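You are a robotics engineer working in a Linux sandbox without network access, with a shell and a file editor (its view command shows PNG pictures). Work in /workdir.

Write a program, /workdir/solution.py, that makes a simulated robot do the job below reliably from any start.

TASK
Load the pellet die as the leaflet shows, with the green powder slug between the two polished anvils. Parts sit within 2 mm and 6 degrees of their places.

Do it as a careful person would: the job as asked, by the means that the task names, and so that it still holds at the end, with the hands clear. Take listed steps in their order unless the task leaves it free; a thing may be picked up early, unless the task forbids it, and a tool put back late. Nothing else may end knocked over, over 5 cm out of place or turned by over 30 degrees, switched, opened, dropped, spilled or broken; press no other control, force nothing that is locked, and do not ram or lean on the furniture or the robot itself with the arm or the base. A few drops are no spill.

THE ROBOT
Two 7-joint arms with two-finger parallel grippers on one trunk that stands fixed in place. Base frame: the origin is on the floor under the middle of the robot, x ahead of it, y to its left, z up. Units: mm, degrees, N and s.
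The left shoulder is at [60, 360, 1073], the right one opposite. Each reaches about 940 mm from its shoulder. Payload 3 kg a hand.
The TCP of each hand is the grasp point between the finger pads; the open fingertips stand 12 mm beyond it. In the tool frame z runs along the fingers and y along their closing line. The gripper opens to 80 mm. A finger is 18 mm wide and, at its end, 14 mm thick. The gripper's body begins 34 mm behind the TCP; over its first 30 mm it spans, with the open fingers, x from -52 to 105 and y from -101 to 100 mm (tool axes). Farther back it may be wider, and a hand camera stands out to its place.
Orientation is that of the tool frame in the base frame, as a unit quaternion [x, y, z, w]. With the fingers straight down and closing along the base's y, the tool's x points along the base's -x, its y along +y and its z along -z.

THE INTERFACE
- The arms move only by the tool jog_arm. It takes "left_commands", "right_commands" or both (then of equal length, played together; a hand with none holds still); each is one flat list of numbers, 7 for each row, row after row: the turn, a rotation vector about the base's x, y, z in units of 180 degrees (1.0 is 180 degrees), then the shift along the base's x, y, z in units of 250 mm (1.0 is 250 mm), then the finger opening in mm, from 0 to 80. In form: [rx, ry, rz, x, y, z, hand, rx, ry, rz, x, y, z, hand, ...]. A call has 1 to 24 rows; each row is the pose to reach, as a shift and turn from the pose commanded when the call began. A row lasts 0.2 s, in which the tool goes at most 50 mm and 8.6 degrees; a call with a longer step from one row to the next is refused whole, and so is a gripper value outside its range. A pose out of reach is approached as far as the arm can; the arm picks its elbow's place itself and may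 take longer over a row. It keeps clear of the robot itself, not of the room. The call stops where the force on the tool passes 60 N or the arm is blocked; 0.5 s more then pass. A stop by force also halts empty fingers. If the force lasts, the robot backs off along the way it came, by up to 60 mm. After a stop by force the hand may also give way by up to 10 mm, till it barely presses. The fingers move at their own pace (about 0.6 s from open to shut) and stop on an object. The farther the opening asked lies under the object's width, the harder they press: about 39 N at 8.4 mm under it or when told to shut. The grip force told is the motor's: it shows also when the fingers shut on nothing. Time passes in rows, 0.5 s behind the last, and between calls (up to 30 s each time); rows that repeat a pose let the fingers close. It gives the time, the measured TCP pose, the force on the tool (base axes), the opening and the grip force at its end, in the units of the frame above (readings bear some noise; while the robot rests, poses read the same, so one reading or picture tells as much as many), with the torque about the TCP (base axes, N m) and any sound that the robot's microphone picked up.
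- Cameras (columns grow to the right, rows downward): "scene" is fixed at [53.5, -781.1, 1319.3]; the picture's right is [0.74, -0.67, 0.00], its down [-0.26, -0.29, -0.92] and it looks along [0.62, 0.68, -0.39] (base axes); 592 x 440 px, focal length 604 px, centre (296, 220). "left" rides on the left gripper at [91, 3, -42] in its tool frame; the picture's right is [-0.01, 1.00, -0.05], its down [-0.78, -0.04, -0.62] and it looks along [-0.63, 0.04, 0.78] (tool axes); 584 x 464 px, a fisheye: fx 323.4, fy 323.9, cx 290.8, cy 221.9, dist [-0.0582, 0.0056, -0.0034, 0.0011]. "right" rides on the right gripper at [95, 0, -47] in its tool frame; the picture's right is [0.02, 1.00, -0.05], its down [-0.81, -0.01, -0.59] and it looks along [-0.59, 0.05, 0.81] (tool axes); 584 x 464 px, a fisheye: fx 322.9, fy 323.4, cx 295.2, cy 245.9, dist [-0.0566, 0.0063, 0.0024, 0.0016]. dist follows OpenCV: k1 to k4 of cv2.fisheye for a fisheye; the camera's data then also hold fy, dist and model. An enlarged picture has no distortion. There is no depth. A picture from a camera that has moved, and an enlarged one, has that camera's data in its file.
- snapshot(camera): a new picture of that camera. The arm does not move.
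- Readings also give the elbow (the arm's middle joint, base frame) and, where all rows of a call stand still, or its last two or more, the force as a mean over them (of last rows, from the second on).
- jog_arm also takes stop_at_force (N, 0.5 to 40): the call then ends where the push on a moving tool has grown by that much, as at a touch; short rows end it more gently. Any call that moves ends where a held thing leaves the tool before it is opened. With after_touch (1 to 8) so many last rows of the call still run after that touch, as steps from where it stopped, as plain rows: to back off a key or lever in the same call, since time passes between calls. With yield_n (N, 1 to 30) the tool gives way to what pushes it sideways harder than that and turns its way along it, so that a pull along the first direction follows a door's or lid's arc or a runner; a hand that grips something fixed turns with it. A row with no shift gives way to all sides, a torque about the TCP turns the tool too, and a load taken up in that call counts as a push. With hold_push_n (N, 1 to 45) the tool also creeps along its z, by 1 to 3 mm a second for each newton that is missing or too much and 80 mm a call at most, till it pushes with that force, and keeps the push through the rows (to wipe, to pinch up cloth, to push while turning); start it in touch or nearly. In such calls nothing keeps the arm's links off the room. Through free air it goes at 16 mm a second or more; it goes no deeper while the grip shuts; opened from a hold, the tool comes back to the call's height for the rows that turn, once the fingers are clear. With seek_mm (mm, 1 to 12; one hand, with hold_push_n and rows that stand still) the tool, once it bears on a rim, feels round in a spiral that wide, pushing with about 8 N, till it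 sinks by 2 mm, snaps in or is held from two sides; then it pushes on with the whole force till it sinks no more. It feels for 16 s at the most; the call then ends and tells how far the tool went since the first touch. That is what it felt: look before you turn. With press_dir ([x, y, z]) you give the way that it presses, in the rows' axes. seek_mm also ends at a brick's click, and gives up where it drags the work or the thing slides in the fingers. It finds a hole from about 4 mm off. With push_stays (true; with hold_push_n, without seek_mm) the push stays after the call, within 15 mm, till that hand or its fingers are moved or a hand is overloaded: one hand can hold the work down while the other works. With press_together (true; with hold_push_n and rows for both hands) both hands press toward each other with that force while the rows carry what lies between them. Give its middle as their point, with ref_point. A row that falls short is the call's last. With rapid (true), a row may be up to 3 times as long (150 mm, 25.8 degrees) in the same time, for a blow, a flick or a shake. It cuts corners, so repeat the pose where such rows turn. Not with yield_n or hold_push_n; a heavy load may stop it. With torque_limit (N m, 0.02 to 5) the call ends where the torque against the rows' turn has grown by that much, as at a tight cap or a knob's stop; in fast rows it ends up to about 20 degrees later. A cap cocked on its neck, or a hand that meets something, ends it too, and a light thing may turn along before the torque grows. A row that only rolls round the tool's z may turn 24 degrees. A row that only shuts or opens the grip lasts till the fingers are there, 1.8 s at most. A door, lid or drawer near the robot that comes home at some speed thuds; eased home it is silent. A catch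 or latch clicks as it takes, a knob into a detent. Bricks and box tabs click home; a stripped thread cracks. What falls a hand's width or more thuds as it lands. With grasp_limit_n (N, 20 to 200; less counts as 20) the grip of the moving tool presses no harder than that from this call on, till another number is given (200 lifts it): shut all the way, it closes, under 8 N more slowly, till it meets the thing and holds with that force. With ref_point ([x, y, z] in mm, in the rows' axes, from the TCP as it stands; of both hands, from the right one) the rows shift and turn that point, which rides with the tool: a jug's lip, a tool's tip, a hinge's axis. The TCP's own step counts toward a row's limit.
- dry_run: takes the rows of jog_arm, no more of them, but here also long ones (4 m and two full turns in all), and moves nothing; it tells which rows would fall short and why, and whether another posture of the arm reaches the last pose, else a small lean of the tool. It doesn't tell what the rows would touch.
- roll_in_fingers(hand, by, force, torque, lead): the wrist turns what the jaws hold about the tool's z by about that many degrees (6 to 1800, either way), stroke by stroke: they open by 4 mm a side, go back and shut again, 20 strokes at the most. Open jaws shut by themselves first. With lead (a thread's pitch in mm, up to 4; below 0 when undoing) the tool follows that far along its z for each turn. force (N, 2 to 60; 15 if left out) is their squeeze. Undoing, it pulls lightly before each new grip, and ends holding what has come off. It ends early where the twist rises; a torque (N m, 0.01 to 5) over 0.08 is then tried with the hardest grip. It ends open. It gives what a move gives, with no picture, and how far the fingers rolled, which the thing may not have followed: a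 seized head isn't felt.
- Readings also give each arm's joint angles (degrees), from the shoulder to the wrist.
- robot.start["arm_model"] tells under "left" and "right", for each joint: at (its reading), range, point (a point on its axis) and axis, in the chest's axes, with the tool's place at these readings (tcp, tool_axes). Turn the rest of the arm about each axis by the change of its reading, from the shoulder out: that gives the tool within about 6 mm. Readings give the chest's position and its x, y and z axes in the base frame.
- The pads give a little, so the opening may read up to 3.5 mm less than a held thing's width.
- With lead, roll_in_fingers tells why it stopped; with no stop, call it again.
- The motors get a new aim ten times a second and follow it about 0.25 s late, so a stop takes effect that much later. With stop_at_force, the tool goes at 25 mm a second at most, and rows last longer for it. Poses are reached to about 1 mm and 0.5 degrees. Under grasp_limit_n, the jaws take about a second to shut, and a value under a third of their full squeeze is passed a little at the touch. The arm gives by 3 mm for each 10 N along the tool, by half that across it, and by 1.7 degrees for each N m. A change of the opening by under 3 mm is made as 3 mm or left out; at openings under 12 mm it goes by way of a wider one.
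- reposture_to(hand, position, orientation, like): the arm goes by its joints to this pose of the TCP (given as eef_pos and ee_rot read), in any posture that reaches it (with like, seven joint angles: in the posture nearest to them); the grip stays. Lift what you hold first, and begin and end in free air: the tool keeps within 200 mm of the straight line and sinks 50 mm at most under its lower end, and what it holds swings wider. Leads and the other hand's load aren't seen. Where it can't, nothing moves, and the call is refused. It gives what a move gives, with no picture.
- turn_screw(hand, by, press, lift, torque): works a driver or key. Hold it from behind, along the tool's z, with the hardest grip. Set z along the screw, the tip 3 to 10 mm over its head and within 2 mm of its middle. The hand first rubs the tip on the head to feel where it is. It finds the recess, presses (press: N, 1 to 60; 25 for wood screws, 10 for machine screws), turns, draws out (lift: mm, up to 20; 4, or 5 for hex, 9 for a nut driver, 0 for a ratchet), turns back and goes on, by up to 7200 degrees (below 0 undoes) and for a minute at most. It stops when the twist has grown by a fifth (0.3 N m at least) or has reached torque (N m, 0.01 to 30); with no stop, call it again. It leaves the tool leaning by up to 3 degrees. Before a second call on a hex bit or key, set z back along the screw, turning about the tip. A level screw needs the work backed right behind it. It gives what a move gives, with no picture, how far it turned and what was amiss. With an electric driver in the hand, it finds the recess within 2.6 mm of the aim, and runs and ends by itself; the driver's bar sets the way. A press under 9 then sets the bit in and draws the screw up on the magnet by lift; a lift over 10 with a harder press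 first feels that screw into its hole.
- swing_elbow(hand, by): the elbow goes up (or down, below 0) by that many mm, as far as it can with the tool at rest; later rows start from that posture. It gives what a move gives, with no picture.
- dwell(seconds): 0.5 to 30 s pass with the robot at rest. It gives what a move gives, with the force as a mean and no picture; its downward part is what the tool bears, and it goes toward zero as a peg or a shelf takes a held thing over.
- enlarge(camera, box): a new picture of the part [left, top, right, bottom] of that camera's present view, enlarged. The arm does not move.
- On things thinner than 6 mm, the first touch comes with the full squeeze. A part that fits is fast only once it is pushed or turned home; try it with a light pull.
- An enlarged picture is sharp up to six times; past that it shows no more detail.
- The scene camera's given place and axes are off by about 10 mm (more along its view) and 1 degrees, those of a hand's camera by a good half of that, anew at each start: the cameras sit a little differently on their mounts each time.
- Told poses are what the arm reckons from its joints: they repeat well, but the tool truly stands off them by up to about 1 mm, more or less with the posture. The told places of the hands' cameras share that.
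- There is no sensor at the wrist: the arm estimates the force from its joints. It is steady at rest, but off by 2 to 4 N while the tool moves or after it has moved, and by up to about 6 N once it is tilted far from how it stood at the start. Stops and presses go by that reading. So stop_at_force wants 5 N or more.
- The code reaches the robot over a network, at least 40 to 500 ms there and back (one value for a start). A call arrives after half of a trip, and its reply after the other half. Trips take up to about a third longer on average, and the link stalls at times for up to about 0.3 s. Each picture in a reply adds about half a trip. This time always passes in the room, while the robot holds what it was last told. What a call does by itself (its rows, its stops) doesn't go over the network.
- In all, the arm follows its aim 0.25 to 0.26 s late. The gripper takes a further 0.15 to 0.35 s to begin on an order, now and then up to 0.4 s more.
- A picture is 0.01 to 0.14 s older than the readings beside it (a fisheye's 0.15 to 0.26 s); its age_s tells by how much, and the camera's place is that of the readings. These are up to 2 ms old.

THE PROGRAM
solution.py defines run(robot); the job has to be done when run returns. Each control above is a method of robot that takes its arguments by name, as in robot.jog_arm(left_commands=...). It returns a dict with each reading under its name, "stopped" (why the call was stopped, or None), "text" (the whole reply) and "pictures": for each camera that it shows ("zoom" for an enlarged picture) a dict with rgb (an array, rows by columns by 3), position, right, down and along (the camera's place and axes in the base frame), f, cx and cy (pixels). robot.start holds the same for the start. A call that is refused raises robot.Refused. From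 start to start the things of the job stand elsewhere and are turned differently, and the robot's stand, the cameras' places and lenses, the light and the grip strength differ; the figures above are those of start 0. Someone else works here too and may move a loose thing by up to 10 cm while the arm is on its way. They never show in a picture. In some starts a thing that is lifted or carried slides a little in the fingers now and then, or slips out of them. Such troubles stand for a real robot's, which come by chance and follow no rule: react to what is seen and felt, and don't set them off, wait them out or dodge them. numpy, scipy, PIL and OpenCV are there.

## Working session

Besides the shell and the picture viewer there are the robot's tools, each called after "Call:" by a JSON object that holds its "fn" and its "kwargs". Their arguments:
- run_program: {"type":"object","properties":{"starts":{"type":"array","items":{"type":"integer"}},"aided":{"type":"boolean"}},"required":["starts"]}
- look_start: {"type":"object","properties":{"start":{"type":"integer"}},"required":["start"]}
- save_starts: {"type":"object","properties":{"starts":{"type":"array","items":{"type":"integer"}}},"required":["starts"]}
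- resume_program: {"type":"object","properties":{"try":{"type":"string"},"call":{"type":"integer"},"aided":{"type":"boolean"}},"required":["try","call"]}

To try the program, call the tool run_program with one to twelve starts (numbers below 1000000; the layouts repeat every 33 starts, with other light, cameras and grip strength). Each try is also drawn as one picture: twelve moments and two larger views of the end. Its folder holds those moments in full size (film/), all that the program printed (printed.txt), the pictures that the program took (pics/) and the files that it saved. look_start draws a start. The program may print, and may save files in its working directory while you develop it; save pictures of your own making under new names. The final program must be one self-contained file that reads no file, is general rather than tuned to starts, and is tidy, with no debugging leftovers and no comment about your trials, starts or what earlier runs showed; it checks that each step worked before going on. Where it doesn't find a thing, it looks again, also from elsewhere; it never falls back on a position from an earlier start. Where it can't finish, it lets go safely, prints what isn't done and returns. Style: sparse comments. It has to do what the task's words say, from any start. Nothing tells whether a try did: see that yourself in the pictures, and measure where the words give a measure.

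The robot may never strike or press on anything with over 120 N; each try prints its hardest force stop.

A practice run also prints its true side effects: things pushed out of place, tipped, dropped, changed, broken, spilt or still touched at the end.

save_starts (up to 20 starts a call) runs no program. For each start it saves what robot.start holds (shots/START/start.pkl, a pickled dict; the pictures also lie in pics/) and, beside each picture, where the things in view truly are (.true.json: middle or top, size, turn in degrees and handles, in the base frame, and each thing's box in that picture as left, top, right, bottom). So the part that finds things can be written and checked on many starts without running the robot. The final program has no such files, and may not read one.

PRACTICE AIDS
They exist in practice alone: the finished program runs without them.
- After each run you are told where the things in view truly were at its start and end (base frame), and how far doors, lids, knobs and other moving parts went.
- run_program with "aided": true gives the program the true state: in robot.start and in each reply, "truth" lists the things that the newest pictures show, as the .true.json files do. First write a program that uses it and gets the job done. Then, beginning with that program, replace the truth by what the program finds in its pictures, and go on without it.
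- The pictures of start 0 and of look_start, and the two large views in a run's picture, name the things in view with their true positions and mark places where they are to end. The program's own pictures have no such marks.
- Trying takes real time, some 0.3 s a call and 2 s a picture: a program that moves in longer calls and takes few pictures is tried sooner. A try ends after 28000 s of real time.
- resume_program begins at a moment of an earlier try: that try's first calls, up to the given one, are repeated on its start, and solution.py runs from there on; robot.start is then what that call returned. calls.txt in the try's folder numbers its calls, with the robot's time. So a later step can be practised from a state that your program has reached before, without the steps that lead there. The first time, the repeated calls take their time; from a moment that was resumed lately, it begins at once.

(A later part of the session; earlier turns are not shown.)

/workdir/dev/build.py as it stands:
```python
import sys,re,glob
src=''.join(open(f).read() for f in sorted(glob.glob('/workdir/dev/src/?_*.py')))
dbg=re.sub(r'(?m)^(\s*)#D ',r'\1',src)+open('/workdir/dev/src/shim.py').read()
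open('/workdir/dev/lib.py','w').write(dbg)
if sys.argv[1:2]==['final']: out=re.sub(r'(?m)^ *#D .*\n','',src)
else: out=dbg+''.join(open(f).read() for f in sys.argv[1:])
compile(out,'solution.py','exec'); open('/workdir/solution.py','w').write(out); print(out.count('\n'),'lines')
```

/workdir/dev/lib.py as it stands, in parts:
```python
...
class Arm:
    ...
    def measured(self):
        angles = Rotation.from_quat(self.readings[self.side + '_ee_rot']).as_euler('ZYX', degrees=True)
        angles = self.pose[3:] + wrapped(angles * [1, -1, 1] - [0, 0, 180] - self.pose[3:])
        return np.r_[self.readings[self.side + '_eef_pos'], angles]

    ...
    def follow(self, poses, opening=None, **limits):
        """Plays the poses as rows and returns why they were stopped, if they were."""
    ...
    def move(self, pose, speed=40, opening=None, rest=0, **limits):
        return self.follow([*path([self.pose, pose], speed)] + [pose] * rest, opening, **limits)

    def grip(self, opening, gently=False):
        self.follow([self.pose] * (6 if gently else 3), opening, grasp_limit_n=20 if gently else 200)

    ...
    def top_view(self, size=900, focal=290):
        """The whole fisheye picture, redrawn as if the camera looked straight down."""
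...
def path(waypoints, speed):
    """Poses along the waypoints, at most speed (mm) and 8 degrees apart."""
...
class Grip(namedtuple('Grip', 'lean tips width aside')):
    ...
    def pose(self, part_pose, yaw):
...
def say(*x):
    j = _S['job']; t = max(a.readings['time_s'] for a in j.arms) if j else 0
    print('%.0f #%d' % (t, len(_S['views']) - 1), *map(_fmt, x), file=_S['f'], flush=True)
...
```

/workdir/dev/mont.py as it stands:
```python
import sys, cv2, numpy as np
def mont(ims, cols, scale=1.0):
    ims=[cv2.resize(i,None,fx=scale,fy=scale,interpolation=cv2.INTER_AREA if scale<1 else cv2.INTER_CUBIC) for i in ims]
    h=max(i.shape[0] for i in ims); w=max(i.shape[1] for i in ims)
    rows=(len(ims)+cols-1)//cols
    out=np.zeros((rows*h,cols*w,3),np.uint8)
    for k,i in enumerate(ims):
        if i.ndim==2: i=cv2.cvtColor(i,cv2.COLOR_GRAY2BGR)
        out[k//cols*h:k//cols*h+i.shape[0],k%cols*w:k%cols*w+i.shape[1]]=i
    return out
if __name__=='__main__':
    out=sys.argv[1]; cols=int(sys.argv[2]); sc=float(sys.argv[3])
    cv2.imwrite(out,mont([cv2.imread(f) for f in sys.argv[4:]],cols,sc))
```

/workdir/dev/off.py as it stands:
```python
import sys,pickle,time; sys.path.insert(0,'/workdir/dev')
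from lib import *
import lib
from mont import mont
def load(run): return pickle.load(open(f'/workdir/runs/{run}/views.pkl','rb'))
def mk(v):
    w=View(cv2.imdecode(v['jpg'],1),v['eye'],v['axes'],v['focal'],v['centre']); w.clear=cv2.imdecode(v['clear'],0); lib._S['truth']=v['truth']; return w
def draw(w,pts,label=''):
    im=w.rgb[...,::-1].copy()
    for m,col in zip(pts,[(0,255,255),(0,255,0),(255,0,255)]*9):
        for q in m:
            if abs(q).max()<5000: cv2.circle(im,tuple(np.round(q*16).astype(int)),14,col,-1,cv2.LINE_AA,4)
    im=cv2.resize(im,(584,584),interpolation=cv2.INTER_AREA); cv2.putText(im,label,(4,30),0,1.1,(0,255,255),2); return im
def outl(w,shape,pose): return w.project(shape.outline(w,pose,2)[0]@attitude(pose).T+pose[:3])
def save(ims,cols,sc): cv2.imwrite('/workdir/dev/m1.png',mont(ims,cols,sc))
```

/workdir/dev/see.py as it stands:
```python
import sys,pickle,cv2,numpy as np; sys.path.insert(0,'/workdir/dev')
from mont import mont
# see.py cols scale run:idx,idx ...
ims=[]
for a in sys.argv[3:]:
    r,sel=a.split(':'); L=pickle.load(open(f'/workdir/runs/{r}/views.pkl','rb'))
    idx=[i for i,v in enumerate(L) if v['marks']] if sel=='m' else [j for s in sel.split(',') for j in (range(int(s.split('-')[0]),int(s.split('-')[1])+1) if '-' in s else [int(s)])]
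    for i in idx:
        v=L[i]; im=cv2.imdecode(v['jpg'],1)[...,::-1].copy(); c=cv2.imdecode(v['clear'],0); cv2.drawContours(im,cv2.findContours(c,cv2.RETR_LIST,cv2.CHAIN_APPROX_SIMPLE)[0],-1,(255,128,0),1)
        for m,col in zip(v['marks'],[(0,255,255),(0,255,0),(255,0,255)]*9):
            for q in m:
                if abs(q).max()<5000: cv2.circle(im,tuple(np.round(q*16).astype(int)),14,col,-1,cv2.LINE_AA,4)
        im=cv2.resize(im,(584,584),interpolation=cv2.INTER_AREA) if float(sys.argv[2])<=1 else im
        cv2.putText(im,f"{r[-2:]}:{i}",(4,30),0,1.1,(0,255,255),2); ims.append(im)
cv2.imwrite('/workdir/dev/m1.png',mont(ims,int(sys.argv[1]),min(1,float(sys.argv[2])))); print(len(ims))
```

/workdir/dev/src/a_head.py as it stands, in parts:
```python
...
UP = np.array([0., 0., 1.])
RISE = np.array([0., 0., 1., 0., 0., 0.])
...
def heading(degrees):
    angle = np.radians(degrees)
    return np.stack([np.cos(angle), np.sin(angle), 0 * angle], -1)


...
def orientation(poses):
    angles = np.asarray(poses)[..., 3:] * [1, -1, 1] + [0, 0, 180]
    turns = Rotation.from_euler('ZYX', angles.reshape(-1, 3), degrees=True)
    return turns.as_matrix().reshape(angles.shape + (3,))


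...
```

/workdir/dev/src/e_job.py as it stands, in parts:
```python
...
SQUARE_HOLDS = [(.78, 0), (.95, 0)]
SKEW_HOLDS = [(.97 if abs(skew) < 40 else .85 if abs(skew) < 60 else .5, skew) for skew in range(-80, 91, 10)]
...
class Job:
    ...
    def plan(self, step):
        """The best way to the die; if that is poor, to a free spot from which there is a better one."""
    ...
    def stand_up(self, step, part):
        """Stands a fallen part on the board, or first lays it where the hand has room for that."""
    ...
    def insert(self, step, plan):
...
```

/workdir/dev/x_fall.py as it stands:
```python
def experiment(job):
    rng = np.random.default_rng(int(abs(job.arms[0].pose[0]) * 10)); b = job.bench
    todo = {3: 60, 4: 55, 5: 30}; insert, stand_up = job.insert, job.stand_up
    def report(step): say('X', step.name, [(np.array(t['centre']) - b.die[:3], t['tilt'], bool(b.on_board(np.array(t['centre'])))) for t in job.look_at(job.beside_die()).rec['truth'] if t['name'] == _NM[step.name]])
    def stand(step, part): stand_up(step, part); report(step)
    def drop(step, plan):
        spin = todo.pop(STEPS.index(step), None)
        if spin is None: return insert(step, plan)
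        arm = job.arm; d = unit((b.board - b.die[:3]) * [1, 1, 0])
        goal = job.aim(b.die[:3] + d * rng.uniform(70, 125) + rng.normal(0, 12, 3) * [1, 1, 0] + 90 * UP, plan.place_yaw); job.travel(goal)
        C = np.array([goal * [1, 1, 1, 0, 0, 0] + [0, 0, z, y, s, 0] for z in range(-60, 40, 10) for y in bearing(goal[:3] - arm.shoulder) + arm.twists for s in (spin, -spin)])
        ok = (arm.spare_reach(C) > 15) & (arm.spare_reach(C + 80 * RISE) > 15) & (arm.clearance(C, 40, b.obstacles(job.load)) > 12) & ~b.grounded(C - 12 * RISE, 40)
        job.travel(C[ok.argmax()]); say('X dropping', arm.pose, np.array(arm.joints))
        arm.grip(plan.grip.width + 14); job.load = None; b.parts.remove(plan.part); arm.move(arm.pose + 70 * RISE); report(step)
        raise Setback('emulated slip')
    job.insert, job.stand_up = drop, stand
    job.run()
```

```bash
cd /workdir && grep -vE " (weigh|board|route|leaflet|touch|in air|settle) " runs/055_start4/out.txt | sed 's/the force on the tool changed by as muc//' | awk '$1>335 && $1<390' | cut -c1-190 | head -44; echo;  grep -vE " (weigh|board|leaflet|touch|in air|settle) " runs/055_start2/out.txt | awk '$1>268 && $1<282' | cut -c1-190; python3 dev/see.py 3 .7 055_start4:53-55
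```

```text
340 #51 find slug [69.8 66.3 56.0 28.2] ERR[-0.4 -0.9 -0.1]
340 #51 PLAN slug 0.085 right [668.6 -97.9 862.3 0.0 0.0] lean 0 yaws 135.0 134.3 0 None
345 #52 inspect slug [668.4 -97.2 862.7 -0.0 0.0] share 0.899 moved [-0.3 0.6 0.4] ERR[-0.6 -0.2 0.4]
353 #52 gripped 16.90 18.60 18.16
354 #53 load slug share 0.901 True moved [0.1 -0.3 -0.4 -0.1 0.0] 16.90 18.60 ERR[0.2 -0.5 -0.1]
358 #54 load slug share 0.747 True moved [0.2 -0.1 -0.2 -0.3 -0.1] 16.90 18.10 ERR[-0.2 -0.8 -0.3]
358 #54 die [647.9 -207.2 852.5] share 0.919 moved [0.3 -0.5 0.6] ERR[-0.4 -1.6 0.1]
361 #54 lowered None [0.2 -0.1 1.8 0.0 -0.0 0.1] [0.400 1.500 4.30] 16.90 18.70
379 #54 SEEK [1.7 -0.2 -1.6 -0.5 -0.0 -0.3] [3.20 4.30 5.90]
387 #55 die [650.3 -206.7 851.5] share 0.892 moved [2.5 0.4 -1.0] ERR[-0.8 -0.3 -0.8]
387 #55 seated slug share 0.757 colour 1.000 [-0.1 0.2 0.2 0.0 0.0] ERR[0.2 -0.6 -1.4]

270 #42 inspect slug [677.4 -47.2 855.5 0.0 0.0] share 0.851 moved [-0.3 0.3 0.6] ERR[-0.6 0.8 1.3]
278 #42 gripped 17.50 16.70 18.60
280 #43 load slug share 0.891 True moved [0.2 -0.7 -0.3 -0.1 0.0] 17.50 17.00 ERR[-0.6 0.0 0.7]
280 #43 route [677.4 -47.2 890.1 123.9 0.0 0.0] [732.6 -104.9 951.9 85.7 0.0 0.0] gap -9 -99.50 [359.9 -399.8 1203.0] 1174.8 951.9 2 [33.8 37.0 -8.2 92.8 6.2 50.6 79.5]
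280 #43 SETBACK there is no free way for the hand
280 #43 route [677.4 -47.2 890.1 123.9 0.0 0.0] [677.3 -46.6 896.1 123.9 0.0 0.0] gap 28.24 7 [677.4 -47.2 896.1] 890.1 896.1 0 [33.8 37.0 -8.2 92.8 6.2 50.6 79.5]
3
```

View /workdir/dev/m1.png

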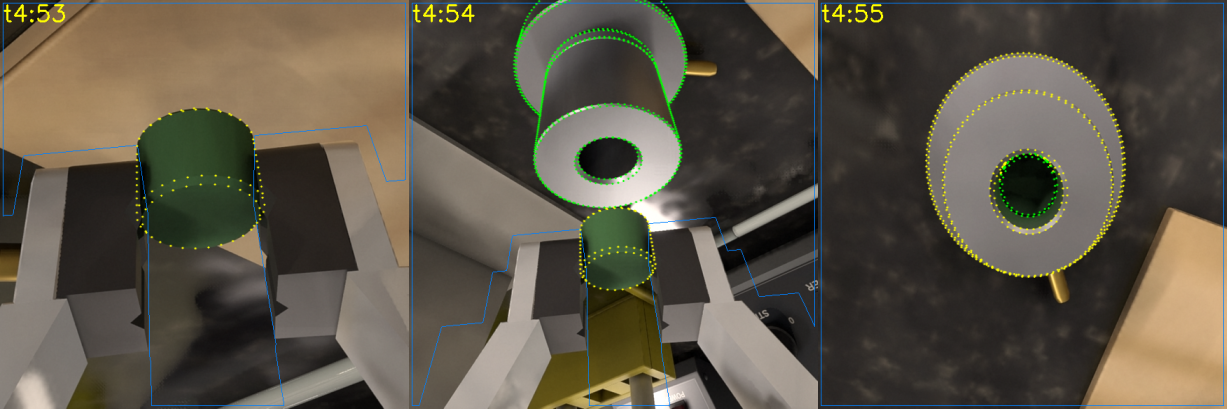

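```bash
cd /workdir/dev && python3 - <<'EOF'
s=open('x_fall.py').read()
s=s.replace("{3: 60, 4: 55, 5: 30}","{3: 82, 4: 80, 5: 35}; SQ = SQUARE_HOLDS[:]; first = set()")
s=s.replace("    def stand(step, part): stand_up(step, part); report(step)\n","""    def stand(step, part):
        SQUARE_HOLDS[:] = SQ if step in first else []; first.add(step); SK = SKEW_HOLDS[:]
        lo = rng.choice([0, 30, 60]); SKEW_HOLDS[:] = [h for h in SK if abs(h[1]) >= lo]; say('X skew', lo)
        try: stand_up(step, part)
        finally: SKEW_HOLDS[:] = SK
        report(step)
""")
s=s.replace("+ 90 * UP, plan.place_yaw)","+ 90 * UP, plan.pick_yaw)").replace("rng.uniform(70, 125) + rng.normal(0, 12, 3)","rng.uniform(75, 135) + rng.normal(0, 6, 3) * [1, 1, 0] - 12 * heading(0)")
open('x_fall.py','w').write(s)
EOF
python3 build.py x_fall.py
```

```text
1687 lines
```

Call:
{"fn": "run_program", "kwargs": {"starts": [1,3,6], "aided": true}}

```text
start 1: the program ran to its end; ended at 1589 s after 553 calls; force stops 0; side effects: die seal is still touched; picture: runs/056_start1/film.png
truly, at the start (base frame, mm): die foot middle [682.0, -169.0, 872.0], turned -14.0 degrees; large seal ring middle [687.0, 146.0, 877.0], turned -169.0 degrees; polished anvil middle [772.0, 0.0, 875.0], turned 179.0 degrees; die barrel middle [761.0, 170.0, 892.0], turned -177.0 degrees; green powder slug middle [681.0, -18.0, 873.0], turned 153.0 degrees; polished anvil middle [712.0, -74.0, 875.0], turned 157.0 degrees; long plunger middle [763.0, -76.0, 893.0], turned -144.0 degrees; small seal ring middle [692.0, 72.0, 877.0], turned 3.0 degrees; die leaflet middle [688.0, -485.0, 988.0], turned -94.0 degrees; die parts board middle [734.0, 47.0, 867.0], turned -87.0 degrees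; balance power switch middle [888.0, 158.0, 906.0], turned to -7.0 degrees (shut -7.0, open 7.0); balance tare button middle [891.0, 16.0, 907.0], slid to -0.0 (shut 0.0, open 3.0); chalk suspension tube middle [900.0, -433.0, 907.0], turned -107.0 degrees; settled oxide tube middle [878.0, -504.0, 907.0], turned -107.0 degrees; hot plate stirrer speed dial middle [904.0, -236.0, 913.0], turned to 22.0 degrees (shut 0.0, open 240.0); chalk suspension tube middle [922.0, -362.0, 907.0], turned -107.0 degrees
truly, at the end (base frame, mm): die foot middle [682.0, -169.0, 872.0], turned -14.0 degrees; large seal ring middle [361.0, 355.0, 1192.0], turned 180.0 degrees; polished anvil middle [772.0, 1.0, 875.0], turned 179.0 degrees; die barrel middle [761.0, 171.0, 892.0], turned -177.0 degrees; green powder slug middle [681.0, -17.0, 873.0], turned 153.0 degrees; polished anvil middle [711.0, -74.0, 875.0], turned 157.0 degrees; long plunger middle [762.0, -75.0, 893.0], turned -144.0 degrees; small seal ring middle [691.0, 73.0, 877.0], turned 2.0 degrees; die leaflet middle [688.0, -485.0, 988.0], turned -94.0 degrees
truly, parts that move: balance power switch turns from -7 (shut) to 7 (open) degrees: -7 at the start, -7 to -7 on the way, -7 at the end; balance tare button slides from 0 (shut) to 3 (open) mm: -0 at the start, -0 to -0 on the way, -0 at the end; hot plate stirrer speed dial turns from 0 (shut) to 240 (open) degrees: 22 at the start, 22 to 22 on the way, 22 at the end; hot plate stirrer heat dial turns from 0 (shut) to 240 (open) degrees: 82.8 at the start, 82.8 to 82.8 on the way, 82.8 at the end; hot plate stirrer power switch turns from -7 (shut) to 7 (open) degrees: -7 at the start, -7 to -7 on the way, -7 at the end; balance pan slides from -1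 (shut) to 6 (open) mm: 0 at the start, 0 to 0 on the way, 0 at the end; main bench first top drawer slides from 0 (shut) to 370 (open) mm: 28.3 at the start, 28.3 to 28.3 on the way, 28.3 at the end
Trying again: the large ring is not where it was seen.
Trying again: the large ring was not found.
Trying again: the large ring was not found.
Trying again: the large ring was not found.
Trying again: the large ring is out of reach.
Trying again: the large ring was not found.
Trying again: the large ring was not found.
Trying again: the large ring was not found.
Trying again: the large ring was not found.
Trying again: the large ring was not found.
Trying again: the large ring was not found.
Trying again: the large ring was not found.
Trying again: the large ring is out of reach.
Trying again: the large ring was not found.
Trying again: the large ring was not found.
Trying again: the large ring was not found.
Trying again: the large ring was not found.
Trying again: the large ring was not found.
Trying again: the large ring was not found.
Trying again: the large ring was not found.
Trying again: the large ring is out of reach.
Trying again: the large ring was not found.
Trying again: the large ring was not found.
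Trying again: the large ring was not found.
Not put in: large ring, anvil, barrel, slug, anvil, plunger, small ring.

start 3: the program ran to its end; ended at 667 s after 382 calls; force stops 0; side effects: none; picture: runs/056_start3/film.png
truly, at the start (base frame, mm): die foot middle [749.0, -226.0, 867.0], turned -104.0 degrees; large seal ring middle [724.0, 97.0, 870.0], turned -151.0 degrees; polished anvil middle [714.0, -28.0, 868.0], turned -149.0 degrees; die barrel middle [794.0, 76.0, 885.0], turned 122.0 degrees; green powder slug middle [793.0, -60.0, 866.0], turned -47.0 degrees; polished anvil middle [731.0, -122.0, 868.0], turned -105.0 degrees; long plunger middle [788.0, -118.0, 886.0], turned 112.0 degrees; small seal ring middle [720.0, 16.0, 870.0], turned 4.0 degrees; die parts board middle [761.0, -13.0, 860.0], turned -91.0 degrees
truly, at the end (base frame, mm): die foot middle [749.0, -226.0, 867.0], turned -104.0 degrees; large seal ring middle [739.0, -224.0, 874.0], turned -164.0 degrees; polished anvil middle [740.0, -160.0, 870.0], turned -162.0 degrees; die barrel middle [740.0, -224.0, 902.0], turned 87.0 degrees; green powder slug middle [741.0, -225.0, 901.0], turned -51.0 degrees; polished anvil middle [740.0, -224.0, 886.0], turned -107.0 degrees; long plunger middle [788.0, -118.0, 886.0], turned 112.0 degrees; small seal ring middle [720.0, 16.0, 870.0], turned 4.0 degrees
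truly, parts that move: balance tare button slides from 0 (shut) to 3 (open) mm: -0 at the start, -0 to -0 on the way, -0 at the end; hot plate stirrer heat dial turns from 0 (shut) to 240 (open) degrees: 81.5 at the start, 81.5 to 81.5 on the way, 81.5 at the end; balance power switch turns from -7 (shut) to 7 (open) degrees: -7 at the start, -7 to -7 on the way, -7 at the end; hot plate stirrer power switch turns from -7 (shut) to 7 (open) degrees: -7 at the start, -7 to -7 on the way, -7 at the end; hot plate stirrer speed dial turns from 0 (shut) to 240 (open) degrees: 222.1 at the start, 222.1 to 222.1 on the way, 222.1 at the end; main bench first top drawer slides from 0 (shut) to 370 (open) mm: 0 at the start, 0 to 0 on the way, 0 at the end
Trying again: the hand did not get to its place.
Trying again: emulated slip.
Trying again: the anvil is out of reach.
Trying again: the anvil is out of reach.
Trying again: the anvil is out of reach.
Trying again: the anvil is out of reach.
Trying again: the anvil is out of reach.
Trying again: the anvil is out of reach.
Trying again: the anvil is out of reach.
Trying again: the anvil is out of reach.
Trying again: the anvil is out of reach.
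Trying again: the anvil is out of reach.
Trying again: the anvil is out of reach.
Trying again: the anvil is out of reach.
Trying again: the anvil is out of reach.
Trying again: the anvil is out of reach.
Trying again: the anvil is out of reach.
Trying again: the anvil is out of reach.
Trying again: the anvil is out of reach.
Trying again: the anvil is out of reach.
Trying again: the anvil is out of reach.
Trying again: the anvil is out of reach.
Trying again: the anvil is out of reach.
Trying again: the anvil is out of reach.
Trying again: the anvil is out of reach.
Not put in: anvil, plunger, small ring.

start 6: the program ran to its end; ended at 1214 s after 857 calls; force stops 0; side effects: none; picture: runs/056_start6/film.png
truly, at the start (base frame, mm): die foot middle [759.0, -92.0, 876.0], turned 175.0 degrees; large seal ring middle [722.0, 232.0, 879.0], turned 155.0 degrees; polished anvil middle [709.0, 66.0, 877.0], turned 81.0 degrees; die barrel middle [801.0, 196.0, 895.0], turned 91.0 degrees; green powder slug middle [684.0, 27.0, 875.0], turned 64.0 degrees; polished anvil middle [777.0, 97.0, 877.0], turned 56.0 degrees; long plunger middle [784.0, 31.0, 896.0], turned -155.0 degrees; small seal ring middle [715.0, 155.0, 879.0], turned -28.0 degrees; die leaflet middle [756.0, -387.0, 992.0], turned -98.0 degrees; die parts board middle [754.0, 123.0, 870.0], turned -96.0 degrees; chalk suspension tube middle [929.0, -255.0, 911.0], turned -96.0 degrees; chalk suspension tube middle [921.0, -330.0, 911.0], turned -96.0 degrees
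truly, at the end (base frame, mm): die foot middle [696.0, -83.0, 876.0], turned 175.0 degrees; large seal ring middle [697.0, -73.0, 883.0], turned -21.0 degrees; die barrel middle [698.0, -74.0, 912.0], turned 93.0 degrees; long plunger middle [698.0, -73.0, 961.0], turned -37.0 degrees; small seal ring middle [698.0, -74.0, 941.0], turned 2.0 degrees
truly, parts that move: hot plate stirrer heat dial turns from 0 (shut) to 240 (open) degrees: 134.8 at the start, 134.8 to 134.8 on the way, 134.8 at the end; balance tare button slides from 0 (shut) to 3 (open) mm: -0 at the start, -0 to -0 on the way, -0 at the end; hot plate stirrer power switch turns from -7 (shut) to 7 (open) degrees: -7 at the start, -7 to -7 on the way, -7 at the end; hot plate stirrer speed dial turns from 0 (shut) to 240 (open) degrees: 122.9 at the start, 122.9 to 122.9 on the way, 122.9 at the end; balance power switch turns from -7 (shut) to 7 (open) degrees: -7 at the start, -7 to -7 on the way, -7 at the end; main bench first top drawer slides from 0 (shut) to 370 (open) mm: 0 at the start, 0 to 0 on the way, 0 at the end; main bench first upper drawer slides from 0 (shut) to 370 (open) mm: 34.6 at the start, 34.6 to 34.6 on the way, 34.6 at the end; balance pan slides from -1 (shut) to 6 (open) mm: 0 at the start, 0 to 0 on the way, 0 at the end
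Trying again: the large ring slipped out of the fingers.
Trying again: there is no free way for the hand.
Trying again: the hand was stopped on its way.
Trying again: the hand was stopped on its way.
Trying again: emulated slip.
Trying again: the plunger was not found.
Trying again: the plunger was not found.
Trying again: the plunger was not found.
Trying again: the plunger was not found.
Trying again: the small ring slipped out of the fingers.
Trying again: the small ring slipped out of the fingers.
The die is loaded.
```

```bash
cd /workdir && for f in runs/056*/out.txt; do echo == $f; grep -E " (X|SEARCH|STAND|STOP|SETBACK) |inspect [asp][nl].*tilt [789]|Error" $f | grep -vE "emulated|dropping|held thing" | sed 's/the force on the tool changed by as muc//' | cut -c1-170 | head -36; done
```

```text
== runs/056_start1/out.txt
68 #13 SETBACK the large ring is not where it was seen
144 #20 SETBACK the large ring was not found
218 #27 SETBACK the large ring was not found
292 #34 SETBACK the large ring was not found
303 #36 SETBACK the large ring is out of reach
377 #43 SETBACK the large ring was not found
451 #50 SETBACK the large ring was not found
521 #57 SETBACK the large ring was not found
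586 #64 SETBACK the large ring was not found
661 #71 SETBACK the large ring was not found
731 #78 SETBACK the large ring was not found
806 #85 SETBACK the large ring was not found
814 #87 SETBACK the large ring is out of reach
890 #94 SETBACK the large ring was not found
964 #101 SETBACK the large ring was not found
1036 #108 SETBACK the large ring was not found
1103 #115 SETBACK the large ring was not found
1178 #122 SETBACK the large ring was not found
1257 #129 SETBACK the large ring was not found
1344 #136 SETBACK the large ring was not found
1356 #138 SETBACK the large ring is out of reach
1440 #145 SETBACK the large ring was not found
1514 #152 SETBACK the large ring was not found
1582 #159 SETBACK the large ring was not found
== runs/056_start3/out.txt
308 #38 SETBACK the hand did not get to its place
420 #50 X anvil [[[0.8 63.9 19.5] 87 True] [[0.8 -0.1 35.5] 0 False]]
429 #52 SETBACK the anvil is out of reach
438 #54 SETBACK the anvil is out of reach
448 #56 SETBACK the anvil is out of reach
458 #58 SETBACK the anvil is out of reach
468 #60 SETBACK the anvil is out of reach
478 #62 SETBACK the anvil is out of reach
488 #64 SETBACK the anvil is out of reach
498 #66 SETBACK the anvil is out of reach
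507 #68 SETBACK the anvil is out of reach
516 #70 SETBACK the anvil is out of reach
526 #72 SETBACK the anvil is out of reach
539 #74 SETBACK the anvil is out of reach
548 #76 SETBACK the anvil is out of reach
558 #78 SETBACK the anvil is out of reach
572 #80 SETBACK the anvil is out of reach
584 #82 SETBACK the anvil is out of reach
594 #84 SETBACK the anvil is out of reach
603 #86 SETBACK the anvil is out of reach
613 #88 SETBACK the anvil is out of reach
623 #90 SETBACK the anvil is out of reach
634 #92 SETBACK the anvil is out of reach
645 #94 SETBACK the anvil is out of reach
658 #96 SETBACK the anvil is out of reach
== runs/056_start6/out.txt
130 #23 SETBACK the large ring slipped out of the fingers
136 #25 SETBACK there is no free way for the hand
274 #47 STOP out of reach [716.5 6.8 966.8 -24.5 72.8 0.0] aim [712.0 -7.9 966.4 -46.3 82.0 0.0] [2.00 -1.100 -1.400] 19.60 18.70 [-11.7 39.5 43.8 103.1 -164.0 29.4 -39.0
274 #47 SETBACK the hand was stopped on its way
359 #58 STOP out of reach [701.3 13.4 971.1 -21.0 76.1 -0.1] aim [701.3 13.8 970.1 -29.2 80.0 0.0] [1.000 0.700 -3.10] 20.20 31.50 [3.4 29.9 27.3 108.8 -163.6 34.8 -25.0]
359 #58 SETBACK the hand was stopped on its way
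448 #70 X plunger [[[8.7 78.1 20.6] 90 True]]
497 #84 SEARCH plunger share 0.312 [745.8 -100.9 870.9 -66.2 65.3] ERR[59.8 -87.7 -10.5] tilt 90
508 #86 SEARCH plunger share 0.383 [810.1 -35.6 864.8 -8.7 -89.6] ERR[78.1 -38.9 -15.2] tilt 90
521 #88 SEARCH plunger share 0.445 [720.3 -7.4 866.2 -15.1 -95.0] ERR[-11.2 -9.2 -16.7] tilt 90
532 #90 SEARCH plunger share 0.409 [552.2 -155.3 869.9 -84.6 36.6] ERR[-142.1 -136.5 -11.1] tilt 90
532 #90 SETBACK the plunger was not found
587 #104 SEARCH plunger share 0.265 [767.1 -75.0 864.7 -87.6 34.2] ERR[71.9 -55.9 -17.2] tilt 90
600 #106 SEARCH plunger share 0.516 [719.9 -5.2 862.2 -8.8 -89.6] ERR[-12.0 -8.6 -17.8] tilt 90
611 #108 SEARCH plunger share 0.419 [812.6 -14.4 862.5 -8.7 -89.6] ERR[80.7 -17.8 -17.5] tilt 90
621 #110 SEARCH plunger share 0.499 [667.8 231.9 877.0 -89.2 8.1] ERR[-34.7 252.8 -2.8] tilt 90
621 #110 SETBACK the plunger was not found
675 #124 SEARCH plunger share 0.731 [725.0 -9.9 882.9 -64.1 -59.1] ERR[1.7 3.9 4.3] tilt 90
675 #124 X skew 60
675 #124 STAND plunger 7.48 left [725.0 -9.9 882.9 -64.1 -59.1] 58.21 [707.1 11.2 891.9 252.7 32.0 0.0] [739.4 81.6 887.7 -39.1 34.8 -0.0]
688 #125 inspect plunger [725.7 -11.8 883.1 -64.1 -59.1] share 0.552 moved [0.7 -1.9 0.2] ERR[2.4 2.0 4.4] tilt 90
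711 #127 STOP stopped in row 12 (left hand):  [740.3 81.3 892.8 -39.1 34.8 -0.1] aim [739.4 81.6 884.7 -39.1 34.8 0.0] [1.800 0.200 -0.300] 54.60 40.10 [-14.6 45.6 36.1 1
723 #128 X plunger [[[43.3 158.7 19.6] 90 True]]
776 #142 SEARCH plunger share 0.429 [713.2 -28.2 861.2 -8.7 -89.4] ERR[-54.7 -111.6 -17.8] tilt 90
788 #144 SEARCH plunger share 0.214 [742.6 -117.4 871.7 -45.8 78.0] ERR[25.0 -189.7 -7.5] tilt 90
801 #146 SEARCH plunger share 0.365 [724.9 -45.0 863.7 -0.2 0.1] ERR[-16.1 -130.9 11.8] tilt 90
811 #148 SEARCH plunger share 0.456 [551.4 -158.3 867.0 -87.0 4.2] ERR[-188.3 -217.4 -10.6] tilt 90
811 #148 SETBACK the plunger was not found
862 #162 SEARCH plunger share 0.382 [807.9 -35.2 866.2 -8.7 -89.4] ERR[40.0 -118.6 -12.7] tilt 90
872 #164 SEARCH plunger share 0.456 [631.1 -92.8 899.5 -92.0 10.1] ERR[-107.0 -151.9 19.3] tilt 90
883 #166 SEARCH plunger share 0.315 [738.6 -142.6 873.6 -83.1 22.6] ERR[4.7 -202.6 -3.6] tilt 90
894 #168 SEARCH plunger share 0.398 [686.6 -219.8 873.4 -85.8 33.0] ERR[-44.7 -280.6 -6.5] tilt 90
894 #168 SETBACK the plunger was not found
946 #182 SEARCH plunger share 0.298 [820.1 204.9 873.6 -99.7 24.1] ERR[85.3 144.6 -11.3] tilt 90
956 #184 SEARCH plunger share 0.912 [715.8 76.1 878.0 -32.9 83.5] ERR[-0.0 0.1 -0.9] tilt 90
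956 #184 X skew 60
```

```bash
cd /workdir && grep -vE " (weigh|find|board|leaflet|touch|in air) " runs/056_start1/out.txt | awk '$1>40 && $1<75' | cut -c1-190; python3 - <<'EOF'
import sys; sys.path.insert(0,'dev')
from off import *
L=load('056_start1')
for i in (12,13,14,15,16,40): 
    v=L[i]; t=[t for t in v['truth'] if t['name']=='large seal ring']
    print(i,v['pose'],[(t['centre'],t['tilt'],(np.array(t['centre'])-v['pose'][:3])@orientation(v['pose']),t['size']) for t in t])
EOF
python3 dev/see.py 3 .7 056_start1:12-14
```

```text
41 #9 foot [679.5 -178.2 855.8 -0.0 -0.0] 0.913 1.065 ERR[-0.2 -0.3 0.3] level 857 1.062
41 #9 route [697.7 44.3 1072.0 181.9 0.0 0.0] [694.9 111.4 1070.8 186.9 0.0 0.0] gap 99.00 7 [697.7 44.3 1070.8] 1072.0 1072.0 0 [21.2 30.8 7.1 75.0 -4.0 74.6 30.1]
45 #9 settle miss [-0.3 -0.1 0.7 0.1 -0.1 -0.1]
46 #10 route [694.9 111.4 1070.8 186.9 0.0 0.0] [702.0 -22.6 1070.8 177.4 0.0 0.0] gap 99.00 7 [698.0 52.3 1070.8] 1070.8 1070.8 0 [17.2 24.1 5.2 85.5 -2.4 70.5 29.8]
49 #10 settle miss [-0.4 -0.1 -1.0 0.2 0.0 -0.1]
50 #11 TIP large ring -2.86 left 220.0 -1
50 #11 route [702.0 -22.6 1070.8 177.4 0.0 0.0] [686.6 144.5 913.1 220.0 0.0 0.0] gap 20.55 7 [693.5 69.8 913.1] 1070.8 1070.8 0 [25.9 40.4 8.2 59.5 -5.5 80.4 30.7]
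56 #12 inspect large ring [687.2 145.4 874.4 -0.1 0.1] share 0.803 moved [0.7 0.9 0.6] ERR[0.2 -0.6 0.1] yaw -169
64 #12 STOP stopped in row 13 (left hand): the held thing left the tool; the comma [696.7 134.2 890.1 219.9 0.1 -12.2] aim [696.9 133.9 890.4 220.0 0.0 -12.0] [1.000 1.300 -1.100] 48.30 27.6
64 #12 tipped 48.30 27.60 [1.000 1.300 -1.100]
68 #13 inspect large ring [683.3 151.4 872.3 -0.2 0.9] share 0.341 moved [-9.1 12.1 -2.2] ERR[-30.7 37.4 -37.1] tilt 90 yaw -140
68 #13 SETBACK the large ring is not where it was seen
70 #13 route [692.4 139.3 963.1 220.0 0.0 0.0] [694.4 112.4 1070.8 187.0 0.0 0.0] gap 49.35 7 [692.4 139.3 1070.8] 963.1 1070.8 0 [20.0 26.9 -0.9 97.3 0.5 55.7 59.1]
74 #13 settle miss [-0.2 1.0 0.2 0.1 -0.1 0.0]
12 [686.4 144.7 913.2 219.7  -0.1   0. ] [([687.0, 146.0, 877.0], 0, array([-1.2,  0.6, 36.2]), [51.0, 51.0, 5.0])]
13 [691.7 139.5 922.8 220.1  -0.1   0.1] [([714.0, 114.0, 912.0], 90, array([ -0.6, -33.8,  10.9]), [51.0, 51.0, 5.0])]
14 [ 694.2  111.9 1071.1  187.1   -0.1    0. ] [([700.0, 67.0, 1060.0], 91, array([ -0.2, -45.3,  11.1]), [51.0, 51.0, 5.0])]
15 [ 701.7  -21.8 1070.8  177.7    0.     0. ] [([700.0, -67.0, 1059.0], 91, array([ -0.1, -45.2,  11.8]), [51.0, 51.0, 5.0])]
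16 [ 640.  -101.8 1070.8  186.4    0.     0.1] [([645.0, -147.0, 1059.0], 91, array([  0.1, -45.5,  11.9]), [51.0, 51.0, 5.0])]
40 [ 607.1   44.1 1070.6  178.6    0.     0. ] [([606.0, -1.0, 1059.0], 90, array([  0. , -45.1,  11.6]), [51.0, 51.0, 5.0])]
3
```

View /workdir/dev/m1.png

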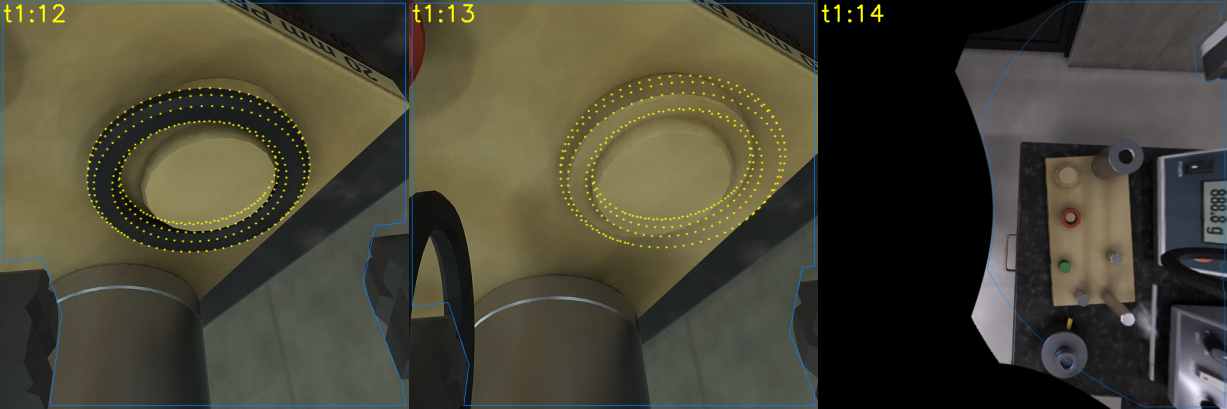

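```bash
cd /workdir && awk '$0 ~ /(6[0-9]|7[0-5])\.[0-9] s/' runs/056_start1/calls.txt | head -14 | cut -c1-100; head -3 runs/056_start1/calls.txt | cut -c1-120; grep -h " tipped " runs/05[1-6]*/out.txt | awk '{print $5}' | tr '\n' ' '; cd dev; cat > x_hook.py <<'EOF'
def experiment(job):
    arm = job.arm = job.arms[0]; top = 865.8
    def rep(tag):
        v = arm.top_view(); say('X', tag, arm.measured()[:3], arm.width, arm.readings['left_ft_force'], [(np.array(t['centre']) - [0, 0, top], t['tilt'], (np.array(t['centre']) - arm.pose[:3]) @ orientation(arm.pose)) for t in v.rec['truth'] if t['name'] == 'large seal ring'])
    arm.move(arm.pose * [1, 1, 0, 1, 1, 1] + (top + 120) * RISE); arm.grip(24); rep('up')
    p = np.array([728, 32, top + 12, 235., 0, 0])
    arm.move(p + 110 * RISE, 20); arm.move(p + 35 * RISE, 15, rest=2); arm.move(p + 22 * RISE, 3, rest=1); rep('touch')
    for o in (34, 44, 54): arm.follow([arm.pose], o)
    arm.move(p + 14 * RISE, 3, opening=80, rest=2); rep('open')
    arm.move(p + 42 * RISE, 8, rest=2); rep('lifted')
    arm.move(p + 120 * RISE); rep('end')
EOF
python3 build.py x_hook.py
```

```text
49 60.7 s jog_arm
50 64.1 s jog_arm
51 65.6 s jog_arm
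52 67.0 s jog_arm
53 68.3 s jog_arm
54 68.4 s enlarge
55 70.4 s jog_arm
56 73.0 s jog_arm
57 74.1 s jog_arm
58 75.1 s jog_arm
59 75.3 s snapshot
91 164.7 s jog_arm
92 165.7 s jog_arm
93 165.8 s snapshot
1 2.8 s jog_arm
2 4.6 s jog_arm
3 6.4 s jog_arm
0.000 0.200 0.000 6.40 0.800 0.600 6.10 0.200 0.000 8.60 8.30 3.30 8.60 7.20 8.80 11.00 15.00 10.70 14.30 0.000 0.800 0.100 12.70 20.50 7.70 14.40 27.60 20.60 13.30 1676 lines
```

```bash
cd /workdir && ls dev dev/src && wc -l dev/src/*.py && cat dev/x_hook.py && cat dev/build.py
```

```text
dev:
arm.py
base.py
build.py
cam.py
e1.py
e2.py
e3.py
e4.py
e5.py
ed.py
exp10.py
exp11.py
exp12.py
exp13.py
exp2.py
exp3.py
exp4.py
exp5.py
exp6.py
exp7.py
exp8.py
exp9.py
f1.txt
f2.txt
fall_t.py
lib.py
lifts.py
m1.png
m2.png
m3.png
mont.py
off.py
parts_t.py
plan_t.py
ref.pkl
ref2.pkl
see.py
shapes.py
shapes_.py
show.py
src
src_bak_053
src_v1
sum.py
t1.py
t10.py
t11.py
t12.py
t2.py
t3.py
t4.py
t5.py
t6.py
t7.py
t8.py
t9.py
tab.py
truth.py
up_t.py
up_t2.py
up_t3.py
vis.py
x1.py
x2.py
x_cyc.py
x_drop.py
x_fall.py
x_hook.py
x_part.py
x_post.py
x_soft.py
x_tip.py
x_wedge.py

dev/src:
a_head.py
b_vision.py
c_arm.py
d_bench.py
e_job.py
shim.py
  159 dev/src/a_head.py
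  236 dev/src/b_vision.py
  216 dev/src/c_arm.py
  319 dev/src/d_bench.py
  695 dev/src/e_job.py
   40 dev/src/shim.py
 1665 total
def experiment(job):
    arm = job.arm = job.arms[0]; top = 865.8
    def rep(tag):
        v = arm.top_view(); say('X', tag, arm.measured()[:3], arm.width, arm.readings['left_ft_force'], [(np.array(t['centre']) - [0, 0, top], t['tilt'], (np.array(t['centre']) - arm.pose[:3]) @ orientation(arm.pose)) for t in v.rec['truth'] if t['name'] == 'large seal ring'])
    arm.move(arm.pose * [1, 1, 0, 1, 1, 1] + (top + 120) * RISE); arm.grip(24); rep('up')
    p = np.array([728, 32, top + 12, 235., 0, 0])
    arm.move(p + 110 * RISE, 20); arm.move(p + 35 * RISE, 15, rest=2); arm.move(p + 22 * RISE, 3, rest=1); rep('touch')
    for o in (34, 44, 54): arm.follow([arm.pose], o)
    arm.move(p + 14 * RISE, 3, opening=80, rest=2); rep('open')
    arm.move(p + 42 * RISE, 8, rest=2); rep('lifted')
    arm.move(p + 120 * RISE); rep('end')
import sys,re,glob
src=''.join(open(f).read() for f in sorted(glob.glob('/workdir/dev/src/?_*.py')))
dbg=re.sub(r'(?m)^(\s*)#D ',r'\1',src)+open('/workdir/dev/src/shim.py').read()
open('/workdir/dev/lib.py','w').write(dbg)
if sys.argv[1:2]==['final']: out=re.sub(r'(?m)^ *#D .*\n','',src)
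else: out=dbg+''.join(open(f).read() for f in sys.argv[1:])
compile(out,'solution.py','exec'); open('/workdir/solution.py','w').write(out); print(out.count('\n'),'lines')
```

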